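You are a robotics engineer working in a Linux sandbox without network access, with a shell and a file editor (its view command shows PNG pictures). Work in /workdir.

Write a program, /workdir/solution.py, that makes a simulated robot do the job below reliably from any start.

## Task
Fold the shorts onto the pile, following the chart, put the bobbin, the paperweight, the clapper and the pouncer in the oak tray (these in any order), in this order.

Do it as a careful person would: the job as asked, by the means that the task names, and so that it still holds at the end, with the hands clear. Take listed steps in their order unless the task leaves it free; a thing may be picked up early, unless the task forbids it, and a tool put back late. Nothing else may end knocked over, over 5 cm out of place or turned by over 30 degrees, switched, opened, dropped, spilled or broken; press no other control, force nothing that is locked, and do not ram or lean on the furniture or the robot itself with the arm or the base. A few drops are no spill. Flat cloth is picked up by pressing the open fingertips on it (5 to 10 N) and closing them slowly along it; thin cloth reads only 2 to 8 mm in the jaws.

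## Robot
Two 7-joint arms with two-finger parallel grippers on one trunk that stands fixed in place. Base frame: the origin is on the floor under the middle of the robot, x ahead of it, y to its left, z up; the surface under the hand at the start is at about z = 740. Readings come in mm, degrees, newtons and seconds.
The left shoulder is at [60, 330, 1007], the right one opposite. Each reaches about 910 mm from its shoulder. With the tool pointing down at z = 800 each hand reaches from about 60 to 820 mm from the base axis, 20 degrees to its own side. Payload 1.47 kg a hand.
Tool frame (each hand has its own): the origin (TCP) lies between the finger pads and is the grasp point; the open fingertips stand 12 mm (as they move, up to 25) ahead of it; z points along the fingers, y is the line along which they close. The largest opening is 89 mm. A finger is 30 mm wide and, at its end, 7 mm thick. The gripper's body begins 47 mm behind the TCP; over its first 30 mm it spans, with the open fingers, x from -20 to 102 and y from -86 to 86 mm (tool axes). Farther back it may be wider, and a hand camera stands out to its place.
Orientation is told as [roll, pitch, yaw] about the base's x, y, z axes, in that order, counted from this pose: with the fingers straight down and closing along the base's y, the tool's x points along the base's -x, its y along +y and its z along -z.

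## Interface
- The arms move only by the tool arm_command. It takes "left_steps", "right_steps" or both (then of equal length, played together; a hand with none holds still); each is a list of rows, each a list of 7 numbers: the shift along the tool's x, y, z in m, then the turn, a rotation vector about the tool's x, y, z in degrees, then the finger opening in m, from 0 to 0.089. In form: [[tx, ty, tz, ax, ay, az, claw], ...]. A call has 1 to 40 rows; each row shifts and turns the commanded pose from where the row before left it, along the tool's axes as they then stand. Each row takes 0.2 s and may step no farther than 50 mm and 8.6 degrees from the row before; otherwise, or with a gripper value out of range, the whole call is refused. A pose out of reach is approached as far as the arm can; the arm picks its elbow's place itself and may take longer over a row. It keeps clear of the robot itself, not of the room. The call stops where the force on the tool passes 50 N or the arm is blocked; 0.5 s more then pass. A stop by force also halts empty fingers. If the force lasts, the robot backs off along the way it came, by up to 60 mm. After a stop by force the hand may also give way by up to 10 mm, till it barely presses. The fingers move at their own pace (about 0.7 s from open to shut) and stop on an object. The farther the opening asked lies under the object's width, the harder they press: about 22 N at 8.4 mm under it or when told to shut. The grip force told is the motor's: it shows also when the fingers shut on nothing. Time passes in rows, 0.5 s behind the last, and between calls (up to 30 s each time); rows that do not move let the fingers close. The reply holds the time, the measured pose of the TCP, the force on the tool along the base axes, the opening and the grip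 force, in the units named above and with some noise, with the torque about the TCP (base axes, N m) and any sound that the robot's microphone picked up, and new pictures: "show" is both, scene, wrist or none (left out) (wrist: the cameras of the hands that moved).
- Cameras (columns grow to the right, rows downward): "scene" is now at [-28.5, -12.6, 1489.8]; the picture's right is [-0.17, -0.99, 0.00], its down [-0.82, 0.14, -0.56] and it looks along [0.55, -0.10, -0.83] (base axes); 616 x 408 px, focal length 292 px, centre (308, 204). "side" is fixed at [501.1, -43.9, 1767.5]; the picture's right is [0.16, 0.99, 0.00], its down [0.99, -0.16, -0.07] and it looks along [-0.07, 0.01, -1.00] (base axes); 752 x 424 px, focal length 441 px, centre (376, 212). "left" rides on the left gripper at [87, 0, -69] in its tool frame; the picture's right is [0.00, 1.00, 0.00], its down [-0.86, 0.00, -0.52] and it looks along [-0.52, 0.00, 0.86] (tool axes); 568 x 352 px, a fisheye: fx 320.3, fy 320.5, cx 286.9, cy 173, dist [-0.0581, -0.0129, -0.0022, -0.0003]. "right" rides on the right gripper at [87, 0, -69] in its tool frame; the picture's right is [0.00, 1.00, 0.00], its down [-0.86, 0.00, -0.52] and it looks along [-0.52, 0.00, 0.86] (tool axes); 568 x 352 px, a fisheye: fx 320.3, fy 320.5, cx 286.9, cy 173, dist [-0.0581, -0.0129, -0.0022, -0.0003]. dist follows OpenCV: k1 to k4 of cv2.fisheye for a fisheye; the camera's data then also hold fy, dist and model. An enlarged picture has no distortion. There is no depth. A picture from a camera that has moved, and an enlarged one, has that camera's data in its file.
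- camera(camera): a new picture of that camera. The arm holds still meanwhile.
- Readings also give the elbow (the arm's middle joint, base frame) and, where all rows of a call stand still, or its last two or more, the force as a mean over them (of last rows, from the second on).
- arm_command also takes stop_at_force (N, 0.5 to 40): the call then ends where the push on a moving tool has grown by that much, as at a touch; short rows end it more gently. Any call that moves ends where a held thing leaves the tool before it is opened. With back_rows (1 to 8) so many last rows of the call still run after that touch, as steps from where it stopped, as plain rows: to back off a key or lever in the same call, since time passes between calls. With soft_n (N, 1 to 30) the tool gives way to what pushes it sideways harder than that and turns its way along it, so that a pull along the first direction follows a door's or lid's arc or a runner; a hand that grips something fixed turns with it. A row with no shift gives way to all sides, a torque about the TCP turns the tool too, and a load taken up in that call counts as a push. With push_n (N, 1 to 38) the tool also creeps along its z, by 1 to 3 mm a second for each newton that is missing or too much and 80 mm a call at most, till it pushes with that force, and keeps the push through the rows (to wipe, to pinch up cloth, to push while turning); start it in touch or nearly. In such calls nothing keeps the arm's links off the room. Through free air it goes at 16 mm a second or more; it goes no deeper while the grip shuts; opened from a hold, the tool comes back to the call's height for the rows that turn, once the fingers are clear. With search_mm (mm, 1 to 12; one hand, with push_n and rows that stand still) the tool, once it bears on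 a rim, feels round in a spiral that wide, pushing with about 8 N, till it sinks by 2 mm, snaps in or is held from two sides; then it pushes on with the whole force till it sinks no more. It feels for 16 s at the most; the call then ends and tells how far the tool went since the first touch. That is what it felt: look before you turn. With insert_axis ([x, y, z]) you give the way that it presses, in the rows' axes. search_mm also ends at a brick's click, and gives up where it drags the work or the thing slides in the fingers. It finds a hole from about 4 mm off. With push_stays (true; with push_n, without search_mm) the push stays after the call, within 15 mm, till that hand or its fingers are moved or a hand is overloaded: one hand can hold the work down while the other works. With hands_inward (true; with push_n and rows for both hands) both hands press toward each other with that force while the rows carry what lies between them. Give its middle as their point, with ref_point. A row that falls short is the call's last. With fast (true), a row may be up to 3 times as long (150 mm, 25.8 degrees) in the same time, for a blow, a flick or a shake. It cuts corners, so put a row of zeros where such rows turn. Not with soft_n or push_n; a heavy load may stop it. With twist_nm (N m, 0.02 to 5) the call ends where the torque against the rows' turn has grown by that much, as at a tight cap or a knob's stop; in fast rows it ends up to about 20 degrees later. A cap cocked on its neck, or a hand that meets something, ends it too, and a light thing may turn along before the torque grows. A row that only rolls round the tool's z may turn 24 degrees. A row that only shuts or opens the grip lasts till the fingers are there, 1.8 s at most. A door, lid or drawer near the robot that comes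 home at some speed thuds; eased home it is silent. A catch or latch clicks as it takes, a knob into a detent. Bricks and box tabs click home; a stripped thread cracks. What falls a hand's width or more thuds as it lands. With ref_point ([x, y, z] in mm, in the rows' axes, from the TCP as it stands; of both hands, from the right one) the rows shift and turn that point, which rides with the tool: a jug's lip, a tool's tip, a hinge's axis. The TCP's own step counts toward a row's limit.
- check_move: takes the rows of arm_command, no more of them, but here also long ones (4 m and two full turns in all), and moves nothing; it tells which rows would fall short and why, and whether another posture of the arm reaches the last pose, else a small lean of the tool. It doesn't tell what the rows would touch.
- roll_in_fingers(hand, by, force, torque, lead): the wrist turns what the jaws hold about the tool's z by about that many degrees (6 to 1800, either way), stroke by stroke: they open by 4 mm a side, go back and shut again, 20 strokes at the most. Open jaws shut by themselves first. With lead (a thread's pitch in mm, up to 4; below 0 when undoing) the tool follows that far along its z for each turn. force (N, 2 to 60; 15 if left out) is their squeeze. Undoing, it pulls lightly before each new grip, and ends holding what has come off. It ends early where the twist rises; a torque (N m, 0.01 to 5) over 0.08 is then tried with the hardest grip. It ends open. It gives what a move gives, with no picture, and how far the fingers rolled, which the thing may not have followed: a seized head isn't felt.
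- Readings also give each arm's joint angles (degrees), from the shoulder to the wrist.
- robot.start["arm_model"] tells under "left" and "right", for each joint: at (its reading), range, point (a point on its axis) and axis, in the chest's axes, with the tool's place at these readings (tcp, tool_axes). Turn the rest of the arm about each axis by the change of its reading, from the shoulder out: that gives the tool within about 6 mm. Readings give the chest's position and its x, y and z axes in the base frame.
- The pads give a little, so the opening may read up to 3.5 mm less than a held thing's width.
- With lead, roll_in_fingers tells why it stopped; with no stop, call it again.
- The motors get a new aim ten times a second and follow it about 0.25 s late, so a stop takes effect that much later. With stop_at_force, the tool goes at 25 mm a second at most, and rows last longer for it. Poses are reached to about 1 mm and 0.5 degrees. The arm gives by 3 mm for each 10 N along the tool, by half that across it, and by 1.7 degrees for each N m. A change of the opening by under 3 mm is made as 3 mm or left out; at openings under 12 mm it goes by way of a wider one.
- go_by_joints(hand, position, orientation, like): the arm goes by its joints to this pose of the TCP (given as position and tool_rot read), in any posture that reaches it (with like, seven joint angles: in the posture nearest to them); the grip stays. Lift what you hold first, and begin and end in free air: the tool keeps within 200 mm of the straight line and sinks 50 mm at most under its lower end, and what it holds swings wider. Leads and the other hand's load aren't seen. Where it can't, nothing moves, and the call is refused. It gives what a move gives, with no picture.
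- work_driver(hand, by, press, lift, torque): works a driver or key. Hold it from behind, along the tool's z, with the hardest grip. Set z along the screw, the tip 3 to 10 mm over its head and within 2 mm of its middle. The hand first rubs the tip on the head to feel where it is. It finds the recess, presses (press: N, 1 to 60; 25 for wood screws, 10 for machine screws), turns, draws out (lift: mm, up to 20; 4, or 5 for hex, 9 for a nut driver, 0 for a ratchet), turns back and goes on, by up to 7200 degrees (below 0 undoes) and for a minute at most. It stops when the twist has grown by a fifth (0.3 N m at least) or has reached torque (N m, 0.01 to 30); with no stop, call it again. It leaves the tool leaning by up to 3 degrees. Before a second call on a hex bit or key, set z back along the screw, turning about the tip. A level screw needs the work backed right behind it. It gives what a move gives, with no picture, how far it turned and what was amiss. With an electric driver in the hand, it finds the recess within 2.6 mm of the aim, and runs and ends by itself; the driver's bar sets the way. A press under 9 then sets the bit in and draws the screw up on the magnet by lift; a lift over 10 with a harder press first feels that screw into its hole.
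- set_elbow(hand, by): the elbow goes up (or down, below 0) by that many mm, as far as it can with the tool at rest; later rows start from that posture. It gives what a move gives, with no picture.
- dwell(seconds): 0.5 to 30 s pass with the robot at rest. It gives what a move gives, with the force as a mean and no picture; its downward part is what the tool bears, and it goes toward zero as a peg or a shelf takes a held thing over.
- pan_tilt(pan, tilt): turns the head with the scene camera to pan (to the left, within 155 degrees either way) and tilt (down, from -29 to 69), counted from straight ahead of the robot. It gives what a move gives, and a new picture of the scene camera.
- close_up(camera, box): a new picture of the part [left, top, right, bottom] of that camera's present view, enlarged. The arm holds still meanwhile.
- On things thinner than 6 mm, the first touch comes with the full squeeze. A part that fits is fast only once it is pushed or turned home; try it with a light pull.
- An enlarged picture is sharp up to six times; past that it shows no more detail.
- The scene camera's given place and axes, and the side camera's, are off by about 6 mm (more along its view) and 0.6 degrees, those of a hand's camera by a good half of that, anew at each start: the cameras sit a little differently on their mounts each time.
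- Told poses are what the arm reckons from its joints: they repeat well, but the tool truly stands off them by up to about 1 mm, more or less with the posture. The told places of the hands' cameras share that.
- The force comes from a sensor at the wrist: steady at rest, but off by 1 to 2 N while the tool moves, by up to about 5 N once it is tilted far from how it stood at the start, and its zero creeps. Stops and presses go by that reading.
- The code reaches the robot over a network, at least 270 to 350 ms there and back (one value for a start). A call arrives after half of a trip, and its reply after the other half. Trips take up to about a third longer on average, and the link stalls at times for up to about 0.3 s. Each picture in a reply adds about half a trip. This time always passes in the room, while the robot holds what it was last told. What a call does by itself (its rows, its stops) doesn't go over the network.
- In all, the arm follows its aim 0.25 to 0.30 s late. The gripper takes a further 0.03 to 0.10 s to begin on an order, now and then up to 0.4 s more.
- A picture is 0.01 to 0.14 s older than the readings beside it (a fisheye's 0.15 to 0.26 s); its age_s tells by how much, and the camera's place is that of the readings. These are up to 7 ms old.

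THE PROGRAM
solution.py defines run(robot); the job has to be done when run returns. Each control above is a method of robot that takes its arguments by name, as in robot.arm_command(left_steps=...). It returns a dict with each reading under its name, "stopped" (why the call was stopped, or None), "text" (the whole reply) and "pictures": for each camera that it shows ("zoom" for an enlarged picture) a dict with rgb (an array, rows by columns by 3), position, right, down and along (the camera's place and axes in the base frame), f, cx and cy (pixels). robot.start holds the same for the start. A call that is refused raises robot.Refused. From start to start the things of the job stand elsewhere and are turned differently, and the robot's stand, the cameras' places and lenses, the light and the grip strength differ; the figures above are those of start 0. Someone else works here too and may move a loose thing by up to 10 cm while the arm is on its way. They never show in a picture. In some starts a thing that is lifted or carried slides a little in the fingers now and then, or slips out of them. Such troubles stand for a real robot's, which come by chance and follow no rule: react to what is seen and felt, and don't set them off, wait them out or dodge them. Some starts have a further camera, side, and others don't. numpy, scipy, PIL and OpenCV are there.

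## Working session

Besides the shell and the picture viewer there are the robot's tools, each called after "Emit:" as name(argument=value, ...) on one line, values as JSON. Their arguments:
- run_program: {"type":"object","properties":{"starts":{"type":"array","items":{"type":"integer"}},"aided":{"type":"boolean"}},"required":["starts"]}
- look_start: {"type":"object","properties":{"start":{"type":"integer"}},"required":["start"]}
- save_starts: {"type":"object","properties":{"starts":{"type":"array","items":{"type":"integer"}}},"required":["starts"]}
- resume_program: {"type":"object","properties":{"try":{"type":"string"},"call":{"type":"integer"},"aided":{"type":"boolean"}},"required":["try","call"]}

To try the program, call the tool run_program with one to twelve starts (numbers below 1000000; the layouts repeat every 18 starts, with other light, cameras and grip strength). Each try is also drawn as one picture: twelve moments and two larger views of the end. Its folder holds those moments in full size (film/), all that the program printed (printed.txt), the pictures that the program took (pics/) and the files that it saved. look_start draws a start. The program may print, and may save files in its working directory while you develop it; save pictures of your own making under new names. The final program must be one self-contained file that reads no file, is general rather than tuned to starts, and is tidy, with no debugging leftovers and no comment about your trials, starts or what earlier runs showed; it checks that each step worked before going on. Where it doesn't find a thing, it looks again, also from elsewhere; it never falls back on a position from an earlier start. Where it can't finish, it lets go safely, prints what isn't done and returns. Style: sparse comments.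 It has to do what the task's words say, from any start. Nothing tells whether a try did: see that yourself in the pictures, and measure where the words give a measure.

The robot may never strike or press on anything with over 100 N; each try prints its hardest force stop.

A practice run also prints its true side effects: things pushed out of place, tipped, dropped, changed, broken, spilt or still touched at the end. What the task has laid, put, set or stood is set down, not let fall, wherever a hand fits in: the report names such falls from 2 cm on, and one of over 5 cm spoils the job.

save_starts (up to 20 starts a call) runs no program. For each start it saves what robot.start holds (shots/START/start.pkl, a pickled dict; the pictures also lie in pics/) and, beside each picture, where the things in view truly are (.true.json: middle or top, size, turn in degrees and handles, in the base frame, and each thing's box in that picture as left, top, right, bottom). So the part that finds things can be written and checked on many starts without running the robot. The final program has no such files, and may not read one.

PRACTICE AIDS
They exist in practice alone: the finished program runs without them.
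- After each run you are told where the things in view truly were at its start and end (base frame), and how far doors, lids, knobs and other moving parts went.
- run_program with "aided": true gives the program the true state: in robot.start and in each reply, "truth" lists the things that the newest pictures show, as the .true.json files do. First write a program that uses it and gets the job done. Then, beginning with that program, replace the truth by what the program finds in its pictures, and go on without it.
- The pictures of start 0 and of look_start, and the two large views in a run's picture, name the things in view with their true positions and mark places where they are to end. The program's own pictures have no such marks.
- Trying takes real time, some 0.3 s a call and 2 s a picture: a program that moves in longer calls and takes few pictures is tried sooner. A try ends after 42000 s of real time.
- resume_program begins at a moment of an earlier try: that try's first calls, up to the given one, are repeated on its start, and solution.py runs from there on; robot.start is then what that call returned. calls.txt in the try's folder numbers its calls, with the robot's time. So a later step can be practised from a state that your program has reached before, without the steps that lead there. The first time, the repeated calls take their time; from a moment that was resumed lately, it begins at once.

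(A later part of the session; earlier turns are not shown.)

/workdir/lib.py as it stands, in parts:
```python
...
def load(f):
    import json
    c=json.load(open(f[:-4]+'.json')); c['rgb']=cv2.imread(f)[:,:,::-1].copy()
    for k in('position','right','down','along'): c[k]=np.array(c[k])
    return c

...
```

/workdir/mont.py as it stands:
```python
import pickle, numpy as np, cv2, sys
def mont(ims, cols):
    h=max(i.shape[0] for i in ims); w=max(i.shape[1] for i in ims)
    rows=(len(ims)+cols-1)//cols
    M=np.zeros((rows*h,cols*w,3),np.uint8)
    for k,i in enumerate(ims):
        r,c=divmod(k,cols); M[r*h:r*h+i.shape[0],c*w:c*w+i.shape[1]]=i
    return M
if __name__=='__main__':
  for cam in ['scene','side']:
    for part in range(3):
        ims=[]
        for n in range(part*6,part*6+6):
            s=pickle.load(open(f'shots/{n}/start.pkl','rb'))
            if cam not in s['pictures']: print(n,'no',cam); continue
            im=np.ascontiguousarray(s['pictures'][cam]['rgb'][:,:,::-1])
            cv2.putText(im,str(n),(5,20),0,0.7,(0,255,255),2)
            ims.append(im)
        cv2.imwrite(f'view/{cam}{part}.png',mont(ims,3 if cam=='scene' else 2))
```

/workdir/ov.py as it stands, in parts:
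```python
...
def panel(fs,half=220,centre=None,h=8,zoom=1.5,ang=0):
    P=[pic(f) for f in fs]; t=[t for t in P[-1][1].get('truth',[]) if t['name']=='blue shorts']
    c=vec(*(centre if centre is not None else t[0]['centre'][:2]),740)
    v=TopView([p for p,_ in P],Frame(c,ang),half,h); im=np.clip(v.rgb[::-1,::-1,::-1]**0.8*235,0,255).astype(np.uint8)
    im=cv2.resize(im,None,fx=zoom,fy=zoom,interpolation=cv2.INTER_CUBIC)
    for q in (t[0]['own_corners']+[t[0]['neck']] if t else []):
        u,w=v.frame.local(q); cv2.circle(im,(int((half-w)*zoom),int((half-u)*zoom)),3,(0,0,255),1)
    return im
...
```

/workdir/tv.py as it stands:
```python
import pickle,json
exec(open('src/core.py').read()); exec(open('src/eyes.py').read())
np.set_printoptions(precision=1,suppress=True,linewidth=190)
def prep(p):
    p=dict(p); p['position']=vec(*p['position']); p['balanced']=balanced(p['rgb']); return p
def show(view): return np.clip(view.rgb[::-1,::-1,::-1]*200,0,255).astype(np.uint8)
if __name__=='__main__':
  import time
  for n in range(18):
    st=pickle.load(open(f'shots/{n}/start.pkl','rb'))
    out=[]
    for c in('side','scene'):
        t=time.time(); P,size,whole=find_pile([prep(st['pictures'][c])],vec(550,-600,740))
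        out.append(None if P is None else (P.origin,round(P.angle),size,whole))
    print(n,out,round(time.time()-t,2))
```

```bash
cd /workdir && ls -la --time-style=full-iso runs/012*/printed.txt runs/012*/v004_right.png
```

```text
-rw-r--r-- 1 agent agent   8928 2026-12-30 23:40:06.844200648 +0000 runs/012_start1/printed.txt
-rw-r--r-- 1 agent agent 253412 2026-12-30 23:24:11.207318164 +0000 runs/012_start1/v004_right.png
-rw-r--r-- 1 agent agent   3886 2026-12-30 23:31:14.443299157 +0000 runs/012_start15/printed.txt
-rw-r--r-- 1 agent agent 280133 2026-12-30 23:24:10.799318183 +0000 runs/012_start15/v004_right.png
-rw-r--r-- 1 agent agent   8324 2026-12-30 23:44:25.410254611 +0000 runs/012_start2/printed.txt
-rw-r--r-- 1 agent agent 282481 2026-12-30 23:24:12.311318115 +0000 runs/012_start2/v004_right.png
-rw-r--r-- 1 agent agent   8320 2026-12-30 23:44:30.262055192 +0000 runs/012_start4/printed.txt
-rw-r--r-- 1 agent agent 270114 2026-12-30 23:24:13.083318080 +0000 runs/012_start4/v004_right.png
-rw-r--r-- 1 agent agent   8243 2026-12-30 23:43:24.826969171 +0000 runs/012_start6/printed.txt
-rw-r--r-- 1 agent agent 256688 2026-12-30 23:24:16.419317930 +0000 runs/012_start6/v004_right.png
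-rw-r--r-- 1 agent agent   8459 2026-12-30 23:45:27.713115927 +0000 runs/012_start9/printed.txt
-rw-r--r-- 1 agent agent 320158 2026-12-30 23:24:12.959318086 +0000 runs/012_start9/v004_right.png
```

```bash
cd /workdir && python3 - <<'E'
from ov import *
rows=[]
for s in (2,4,6,9):
    d=f'runs/012_start{s}/'
    a=panel([d+'v039_right.pkl'],half=160,zoom=1.25,h=15)
    z=[cv2.resize(cv2.imread(d+f'v0{k}_scene.png'),(604,400),interpolation=cv2.INTER_AREA) for k in (46,56)]
    t=[t for t in pickle.load(open(d+'v054_right.pkl','rb'))['truth'] if 'grey' in t['name'] and t['centre'][2]>755][0]
    b=panel([d+'v054_right.pkl'],half=160,zoom=1.25,h=38,centre=t['centre'][:2],ang=t['yaw']+90)
    rows.append(np.hstack([a[:400,:400],z[0][:,100:500],z[1],b[:400,:400]]))
cv2.imwrite('view/s.png',np.vstack(rows))
E
```

```text
(no output)
```

View /workdir/view/s.png

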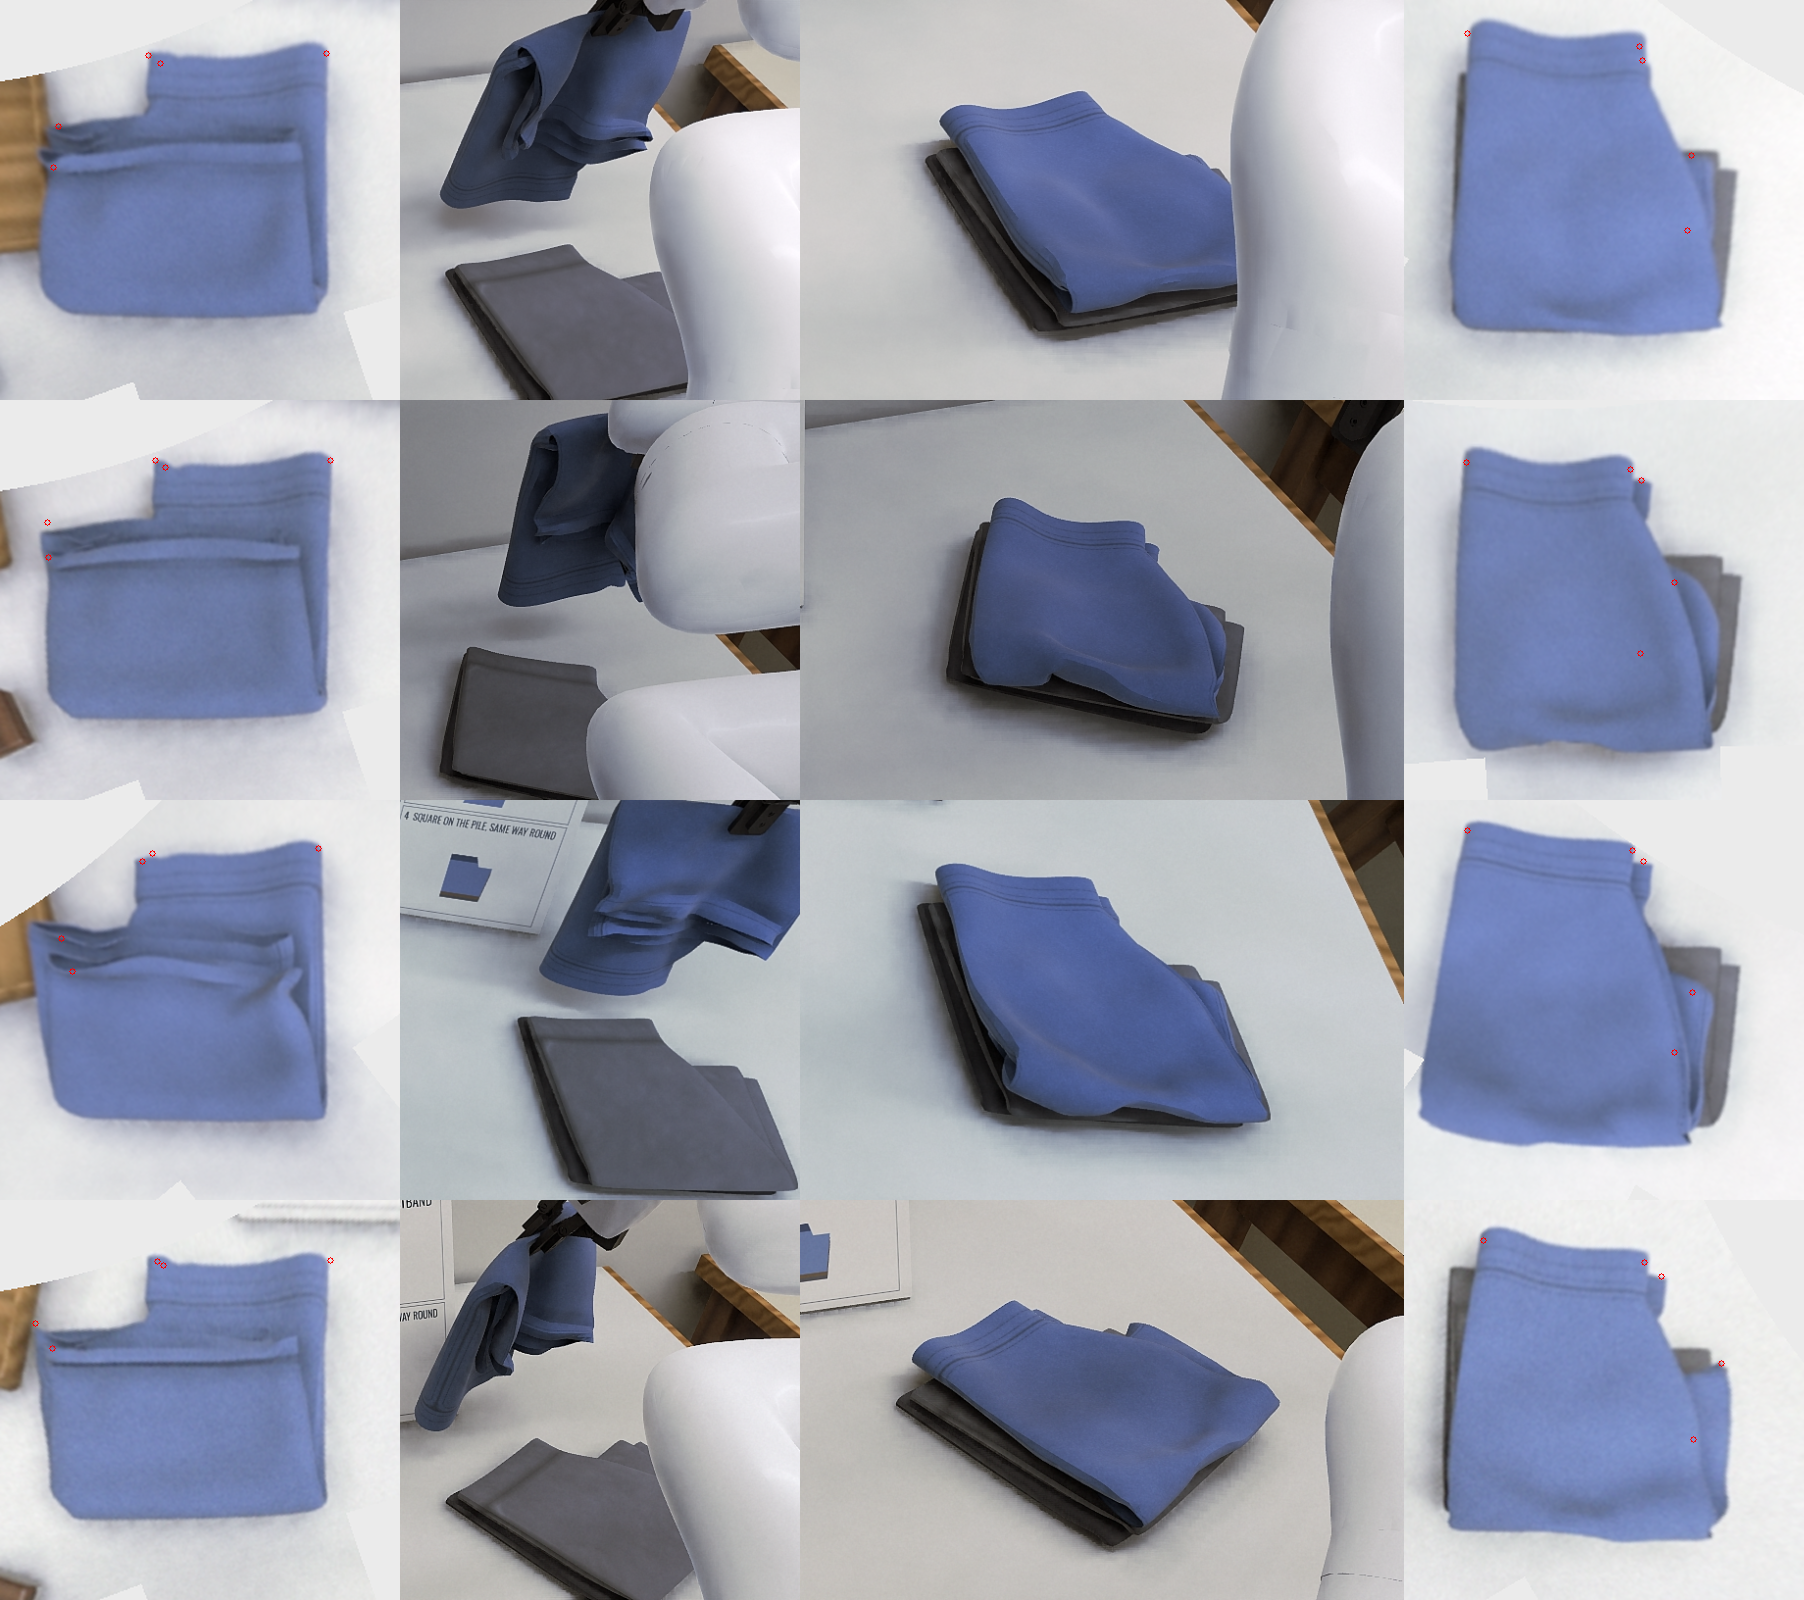

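```bash
cd /workdir && grep -E '^#(1[1-9]|2[0-5]) |slid' runs/012_start1/printed.txt | cut -c1-230; grep -E '^#(2|17|18|19|20|21|22|29|30|31) .* l p' runs/012_start{2,6,4}/printed.txt | cut -c15-170 | sed 's/printed.txt://;s/arm_c//' ; grep -E '^#2 ' runs/012_start15/printed.txt; grep workdir -m1 runs/012_start15/printed.txt; sed -n 4p runs/012_start15/printed.txt
```

```text
#11 arm_c t=23.9 rt=170 r p=[299,-279,819] r=[0,0,90] F=[0.0,0.1,-0.3] w=54.7 g=0.0 q=[-17,-35,36,170,30,43,80]  
#12 arm_c t=27.2 rt=184 r p=[453,-357,939] r=[0,24,176] F=[-0.2,0.6,0.1] w=88.3 g=0.2 q=[-9,-28,6,157,5,26,-4]  
#13 right truth [430,-223,746] [[253,-9,746],[242,-359,743],[584,-396,743],[616,-105,752]] [615,-250,742] 778
#14 arm_c t=29.8 rt=193 r p=[306,-379,962] r=[0,5,168] F=[0.2,-0.1,-0.5] w=88.3 g=0.1 q=[-15,-51,3,159,3,67,-2]  
#15 right truth [430,-223,746] [[253,-9,746],[242,-359,743],[584,-396,743],[616,-105,752]] [615,-250,742] 778
slid [ 242.8 -359.5  740. ] [ 588.9 -393.6  740. ]
#16 go_by t=34.7 rt=207 r p=[549,-384,864] r=[0,-10,-19] F=[0.1,-0.1,-0.3] w=88.3 g=0.1 q=[-58,10,52,130,-18,35,-153]  
#17 arm_c t=38.6 rt=216 l p=[268,-189,849] r=[0,8,156] F=[-0.1,0.2,0.5] w=89.0 g=0.1 q=[73,21,-4,111,-6,42,49]  
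#18 arm_c t=41.4 rt=223 l p=[263,-305,823] r=[0,8,155] F=[-0.1,-0.2,0.0] w=56.3 g=0.1 q=[47,51,40,77,-42,61,71]  ['left hand out of reach, approached as far as the arm can: row 3 (row 3: the arm would meet the other arm; short by 
#18 arm_c t=41.4 rt=223 r p=[566,-393,825] r=[0,-10,-19] F=[-0.1,0.4,-0.3] w=56.3 g=0.0 q=[-51,20,45,126,-30,32,-145]  ['left hand out of reach, approached as far as the arm can: row 3 (row 3: the arm would meet the other arm; sho
#19 arm_c t=44.3 rt=232 l p=[273,-285,814] r=[0,8,155] F=[0.2,0.0,0.4] w=0.0 g=21.9 q=[43,48,40,83,-42,57,71]  
#19 arm_c t=44.3 rt=232 r p=[568,-370,818] r=[0,-10,-19] F=[0.2,-0.1,0.1] w=0.0 g=19.6 q=[-48,21,44,126,-32,31,-141]  
#20 arm_c t=46.1 rt=239 l p=[271,-329,858] r=[4,9,159] F=[-0.5,0.6,-0.3] w=0.0 g=21.7 q=[48,51,40,72,-40,60,71]  ['left hand out of reach, approached as far as the arm can: row 3 (row 3: the arm would meet the other arm; short by 
#20 arm_c t=46.1 rt=239 r p=[591,-367,795] r=[0,-10,-19] F=[0.3,0.0,-0.1] w=0.0 g=19.7 q=[-33,24,29,122,-29,29,-142]  ['left hand out of reach, approached as far as the arm can: row 3 (row 3: the arm would meet the other arm; shor
#21 arm_c t=48.2 rt=245 l p=[270,-321,903] r=[4,9,159] F=[0.0,0.5,0.3] w=40.0 g=0.0 q=[47,46,41,72,-37,64,69]  
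#21 arm_c t=48.2 rt=245 r p=[590,-358,841] r=[0,-10,-19] F=[0.0,0.4,0.0] w=40.0 g=0.0 q=[-35,18,34,121,-23,34,-146]  
#22 arm_c t=53.5 rt=259 l p=[280,159,910] r=[0,0,-90] F=[0.0,0.0,0.0] w=40.0 g=0.0 q=[-8,-48,43,156,33,66,99]  
#22 arm_c t=53.5 rt=259 r p=[447,-290,970] r=[0,-10,-19] F=[-0.1,0.3,-0.2] w=40.0 g=0.0 q=[-20,-25,26,140,8,52,-161]  
#23 go_by t=57.1 rt=269 r p=[438,-174,937] r=[0,28,-157] F=[-0.3,0.1,0.4] w=40.0 g=0.0 q=[-10,-30,36,155,38,25,-27]  
#24 arm_c t=58.6 rt=272 r p=[438,-174,938] r=[0,28,-158] F=[0.0,0.1,0.2] w=89.0 g=0.1 q=[-10,-30,36,155,37,25,-26]  
#25 right truth [430,-223,746] [[253,-9,746],[242,-359,743],[584,-396,743],[616,-105,752]] [615,-250,742] 778
2/#2  t=5.3 rt=14 l p=[400,330,1021] r=[0,0,140] F=[0.2,-0.1,0.1] w=88.9 g=0.1 q=[6,-27,-5,133,-2,73,-37]  
2/#17  t=37.8 rt=230 l p=[419,-217,849] r=[0,30,155] F=[-0.3,0.1,-0.5] w=88.9 g=0.1 q=[42,32,19,102,-54,31,75]  
2/#18  t=40.1 rt=245 l p=[408,-386,771] r=[0,30,155] F=[-0.4,0.1,-0.4] w=45.5 g=0.0 q=[61,72,17,44,-49,48,67]  
2/#19  t=42.8 rt=297 l p=[420,-369,771] r=[0,30,155] F=[-1.7,-1.6,5.3] w=4.4 g=5.9 q=[58,68,16,52,-50,44,68]  
2/#20  t=47.4 rt=379 l p=[420,-20,775] r=[0,10,-160] F=[2.0,-1.5,2.6] w=3.5 g=4.6 q=[25,23,21,123,-32,34,91]  
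2/#21  t=49.3 rt=407 l p=[420,-12,818] r=[0,10,-160] F=[0.0,-0.4,0.0] w=40.5 g=0.0 q=[22,17,24,124,-26,38,86]  
2/#22  t=52.5 rt=413 l p=[434,158,911] r=[0,0,-90] F=[-0.1,-0.4,-0.1] w=40.5 g=0.0 q=[9,-7,14,134,2,52,112]  
2/#29  t=67.7 rt=462 l p=[417,-41,764] r=[4,0,-90] F=[0.1,-0.3,0.2] w=62.0 g=0.4 q=[26,27,20,120,-22,33,153]  
2/#30  t=71.3 rt=534 l p=[446,-43,769] r=[4,0,-90] F=[-2.8,-0.4,6.4] w=9.7 g=18.7 q=[25,29,19,115,-21,35,150]  
2/#31  t=74.9 rt=610 l p=[666,-43,794] r=[3,-1,-90] F=[-0.9,-2.6,2.9] w=9.2 g=17.9 q=[23,60,16,54,-15,63,128]  
6/#2  t=7.0 rt=17 l p=[400,330,1018] r=[0,0,140] F=[0.1,0.1,0.0] w=88.8 g=0.1 q=[5,-27,-4,134,-2,72,-37]  
6/#17  t=40.8 rt=220 l p=[294,-62,851] r=[0,8,155] F=[0.1,0.1,-0.3] w=88.8 g=0.1 q=[19,4,41,135,-13,34,46]  
6/#18  t=43.0 rt=234 l p=[287,-233,768] r=[0,8,155] F=[-0.2,-0.1,0.8] w=46.0 g=0.4 q=[43,42,30,98,-38,43,69]  
6/#19  t=46.1 rt=299 l p=[297,-215,769] r=[0,8,155] F=[-0.2,-2.0,6.2] w=7.2 g=22.1 q=[40,40,30,102,-37,41,68]  
6/#20  t=50.4 rt=374 l p=[319,129,776] r=[0,10,-160] F=[1.6,-1.5,4.2] w=3.6 g=12.5 q=[-32,-17,82,161,24,19,47]  
6/#21  t=53.0 rt=404 l p=[317,137,820] r=[0,10,-160] F=[0.1,-0.3,-0.2] w=39.6 g=0.1 q=[-14,-28,63,160,30,32,41]  
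6/#22  t=56.1 rt=410 l p=[333,308,909] r=[0,0,-90] F=[0.1,0.0,-0.3] w=39.6 g=0.0 q=[-34,-45,36,157,28,64,69]  
6/#29  t=70.8 rt=455 l p=[315,108,765] r=[4,0,-90] F=[-0.2,-0.2,0.0] w=61.6 g=0.1 q=[-45,-28,97,154,54,30,94]  
6/#30  t=74.3 rt=531 l p=[346,106,769] r=[4,0,-90] F=[-2.1,-1.7,5.3] w=8.8 g=14.5 q=[-54,-29,101,149,53,32,91]  
6/#31  t=77.8 rt=598 l p=[565,108,794] r=[0,0,-90] F=[-0.6,-0.9,0.1] w=7.9 g=13.0 q=[-107,-47,121,105,48,57,83]  
4/#2  t=5.2 rt=13 l p=[401,330,1021] r=[0,0,140] F=[0.1,-0.3,-0.2] w=88.7 g=0.1 q=[24,-28,-19,133,-9,74,-30]  
4/#17  t=37.4 rt=217 l p=[413,-213,850] r=[0,28,155] F=[0.2,-0.4,0.1] w=88.7 g=0.2 q=[56,29,3,104,-38,27,65]  
4/#18  t=40.4 rt=248 l p=[399,-382,769] r=[0,28,155] F=[0.4,-0.5,0.8] w=46.2 g=0.0 q=[66,70,4,47,-32,45,61]  
4/#19  t=43.0 rt=302 l p=[410,-367,771] r=[0,29,155] F=[-1.6,-2.6,6.7] w=3.7 g=4.1 q=[64,65,3,55,-33,41,62]  
4/#20  t=47.7 rt=384 l p=[419,-21,774] r=[0,10,-160] F=[2.6,-2.1,1.5] w=4.1 g=5.0 q=[42,22,4,124,-21,31,84]  
4/#21  t=49.6 rt=411 l p=[418,-12,818] r=[0,10,-160] F=[0.0,-0.1,-0.2] w=40.1 g=0.0 q=[40,15,6,125,-18,37,80]  
4/#22  t=52.8 rt=419 l p=[431,158,910] r=[0,0,-90] F=[0.0,-0.2,0.0] w=40.1 g=0.1 q=[28,-7,-3,134,0,52,115]  
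4/#29  t=68.3 rt=473 l p=[414,-43,766] r=[4,0,-90] F=[-0.2,-0.4,-0.2] w=62.6 g=0.0 q=[42,25,4,121,-9,31,144]  
4/#30  t=71.3 rt=533 l p=[445,-45,772] r=[4,0,-90] F=[-2.0,0.1,8.4] w=6.8 g=18.1 q=[40,27,4,115,-9,33,141]  
4/#31  t=74.7 rt=612 l p=[661,-43,789] r=[2,-2,-90] F=[-0.6,-2.8,-0.2] w=6.5 g=18.0 q=[29,59,3,56,-3,61,122]  
#2 arm_c t=5.3 rt=14 l p=[400,330,1021] r=[0,0,140] F=[0.0,-0.1,0.4] w=88.8 g=0.0 q=[8,-27,-6,133,-3,73,-36]  
/workdir/runs/012_start15 2
/workdir/runs/012_start15 2
```

View /workdir/runs/012_start15/film.png

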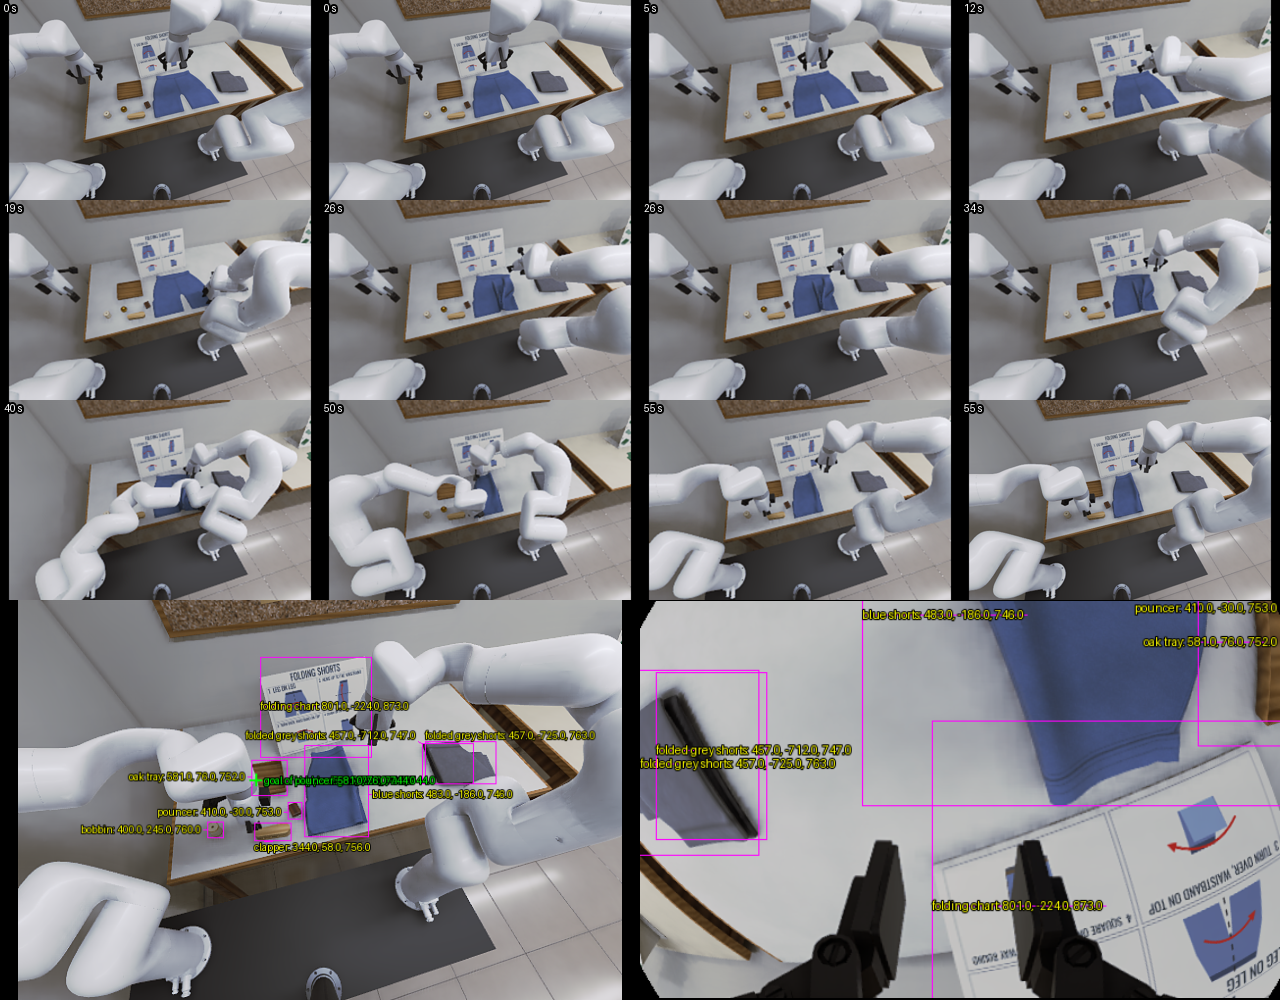

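```bash
cd /workdir; ls; ls src runs; cat src/core.py
```

```text
cal.py
clear.py
e1.py
e2.py
e3.py
e4.py
e5.py
e6.py
kin.py
lib.py
lib2.py
mont.py
ov.py
pics
reach.py
reach2.py
runs
sheet.py
shots
solution.py
src
start0
t1.py
tf.py
tv.py
v001_scene.pkl
v004_right.pkl
v005_right.pkl
v006_right.pkl
v007_right.pkl
v008_right.pkl
v009_right.pkl
v013_right.pkl
v014_right.pkl
v015_right.pkl
v016_right.pkl
v020_right.pkl
v022_right.pkl
v025_right.pkl
v027_right.pkl
v029_right.pkl
v030_right.pkl
v032_left.pkl
v033_right.pkl
v035_left.pkl
v035_right.pkl
v035_scene.pkl
v036_right.pkl
v037_right.pkl
v037_scene.pkl
v039_right.pkl
v039_scene.pkl
v040_scene.pkl
v041_right.pkl
v042_scene.pkl
v044_scene.pkl
v045_right.pkl
v046_right.pkl
v046_scene.pkl
v047_scene.pkl
v048_right.pkl
v048_scene.pkl
v050_right.pkl
v052_right.pkl
v052_scene.pkl
v054_right.pkl
v054_scene.pkl
v056_scene.pkl
view
runs:
002_start0
003_start0
004_start6
005_start2
006_start6
007_start6
008_start2
009_start2
010_start1
010_start2
011_start1
011_start2
012_start1
012_start15
012_start2
012_start4
012_start6
012_start9

src:
cloth0.py
core.py
dev.py
e7.py
eyes.py
fake.py
import numpy as np
import cv2
from scipy import ndimage
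from scipy.spatial.transform import Rotation

TABLE = 740.0
HANDS = ('left', 'right')
SHOULDER = {'left': np.array([60.0, 330.0, 1007.0]), 'right': np.array([60.0, -330.0, 1007.0])}
SIDE = {'left': -1, 'right': 1}
WRIST_BACK = 270.0
WRIST_REACH = 700.0
CAMERA_IN_TOOL = np.array([87.0, 0.0, -70.0])
OPEN = 89.0
UP = np.array([0.0, 0.0, 1.0])
FINGERS_DOWN = np.diag([-1.0, 1.0, -1.0])


class GiveUp(Exception):
    pass


def vec(*values):
    return np.array(values, float)


def heading(degrees):
    return vec(np.cos(np.radians(degrees)), np.sin(np.radians(degrees)), 0)


def bearing(v):
    return float(np.degrees(np.arctan2(v[1], v[0])))


def wrap(degrees, period=360.0):
    return (degrees + period / 2) % period - period / 2


def about(axis, degrees):
    return Rotation.from_rotvec(np.asarray(axis, float) * np.radians(degrees)).as_matrix()


def tool(yaw, pitch=0.0):
    """Fingers down; a positive pitch leans the wrist away from the camera's side."""
    return about(UP, yaw) @ FINGERS_DOWN @ about([0, 1, 0], pitch)


def yaw_of(R):
    return bearing(R[:, 1]) - 90


def wrist_roll(hand, p, R):
    """About where the last joint stands at this pose; 0 with the camera away from the shoulder."""
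    return SIDE[hand] * wrap(bearing(p - SHOULDER[hand]) - yaw_of(R) + 180)


def nib(R):
    """From the TCP to where shut fingertips hold cloth."""
    return R @ vec(-np.clip(R[2, 0] * 30, -10, 10), 0, 22)


def held_at(point, R):
    return point - nib(R), R


def in_reach(hand, p, R):
    return np.linalg.norm(p - WRIST_BACK * R[:, 2] - SHOULDER[hand]) < WRIST_REACH


def leaned(hand, point, R):
    """The pose that holds at this point, leaning toward the shoulder no more than the reach asks."""
    axis = heading(bearing(point - SHOULDER[hand]) - 90)
    poses = [held_at(point, about(axis, lean) @ R) for lean in range(0, 61)]
    return next((pose for pose in poses if in_reach(hand, *pose)), poses[-1])


class Frame:
    """Axes on a level surface: u ahead, v to the left, h up."""

    def __init__(self, origin, angle):
        self.origin, self.angle = np.asarray(origin, float), angle
        self.u, self.v = heading(angle), heading(angle + 90)

    def at(self, u, v, h=0.0):
        return self.origin + u * self.u + v * self.v + h * UP

    def local(self, points):
        d = np.asarray(points, float)[..., :2] - self.origin[:2]
        return np.stack([d @ self.u[:2], d @ self.v[:2]], -1)


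class Arms:
    def __init__(self, robot):
        self.robot = robot
        self.now = robot.start
        self.claw = {hand: self.width(hand) for hand in HANDS}

    def pose(self, hand):
        turn = Rotation.from_euler('xyz', self.now[hand + '_tool_rot'], degrees=True)
        return vec(*self.now[hand + '_position']), turn.as_matrix() @ FINGERS_DOWN

    def width(self, hand):
        return self.now[hand + '_grip_width']

    def fell_short(self):
        return any('out of reach' in key for key in self.now)

    def play(self, poses, **options):
        """One call: for each hand a list of (position, axes, opening), one a row."""
        steps = {}
        for hand, way in poses.items():
            p, R = self.pose(hand)
            rows = steps[hand + '_steps'] = []
            for q, Q, claw in way:
                turn = Rotation.from_matrix(R.T @ Q).as_rotvec(degrees=True)
                rows.append([float(a) for a in (*(R.T @ (q - p) / 1000), *turn, min(claw, OPEN) / 1000)])
                p, R = q, Q
            self.claw[hand] = way[-1][2]
        self.now = self.robot.arm_command(**steps, **options)
        return not self.now['stopped'] and not self.fell_short()

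    def move(self, ways, step=45.0, turn=8.0, **options):
        """Through waypoints (position[, axes[, opening]]); None keeps a value. Hands go in step."""
        poses = {hand: [(*self.pose(hand), self.claw[hand])] for hand in ways}
        for points in zip(*ways.values()):
            legs, count = {}, 1
            for hand, point in zip(ways, points):
                p, R, claw = last = poses[hand][-1]
                q, Q, new_claw = (a if b is None else b for a, b in zip(last, (*point, None, None)))
                spin = Rotation.from_matrix(R.T @ Q).as_rotvec(degrees=True)
                count = max(count, int(np.linalg.norm(q - p) / step) + 1, int(np.linalg.norm(spin) / turn) + 1)
                legs[hand] = p, R, claw, q - p, spin, new_claw - claw
            for hand, (p, R, claw, shift, spin, opening) in legs.items():
                poses[hand] += [(p + f * shift, R @ about(spin, f), claw + f * opening)
                                for f in np.arange(1, count + 1) / count]
        total = len(next(iter(poses.values())))
        return all(self.play({hand: way[i:i + 40] for hand, way in poses.items()}, **options)
                   for i in range(1, total, 40))

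    def go(self, hand, *way, **options):
        return self.move({hand: way}, **options)

    def travel(self, hand, p, R, claw=None):
        """Straight through free air, turning the way that keeps the last joint in its range."""
        side = SIDE[hand]
        start, S = self.pose(hand)
        wanted = -side * (wrist_roll(hand, p, R) - self.now[hand + '_joint angles'][6]) \
            + wrap(bearing(p - SHOULDER[hand]) - bearing(start - SHOULDER[hand]))
        turn = wanted + wrap(yaw_of(R) - yaw_of(S) - wanted)
        lean = Rotation.from_matrix((about(UP, turn) @ S).T @ R).as_rotvec(degrees=True)
        way = [(start + f * (p - start), about(UP, f * turn) @ S @ about(lean, f), claw) for f in (1 / 3, 2 / 3, 1)]
        if not self.go(hand, *way, turn=8.5):
            self.swing(hand, p, R)

    def swing(self, hand, p, R, elbow_out=0.0):
        """By the joints, into the plain elbow-up posture."""
        side = SIDE[hand]
        azimuth = bearing(p - SHOULDER[hand])
        like = [side * azimuth - elbow_out / 2 * side, 35, side * elbow_out, 90, -side * elbow_out / 2, 55, wrist_roll(hand, p, R)]
        turn = Rotation.from_matrix(R @ FINGERS_DOWN).as_euler('xyz', degrees=True)
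        for _ in range(3):
            self.now = self.robot.go_by_joints(hand=hand, position=p.tolist(), orientation=turn.tolist(),
                                               like=[float(a) for a in like])
            if not self.now['stopped']:
                return
        raise GiveUp(f'the {hand} arm is blocked')
```

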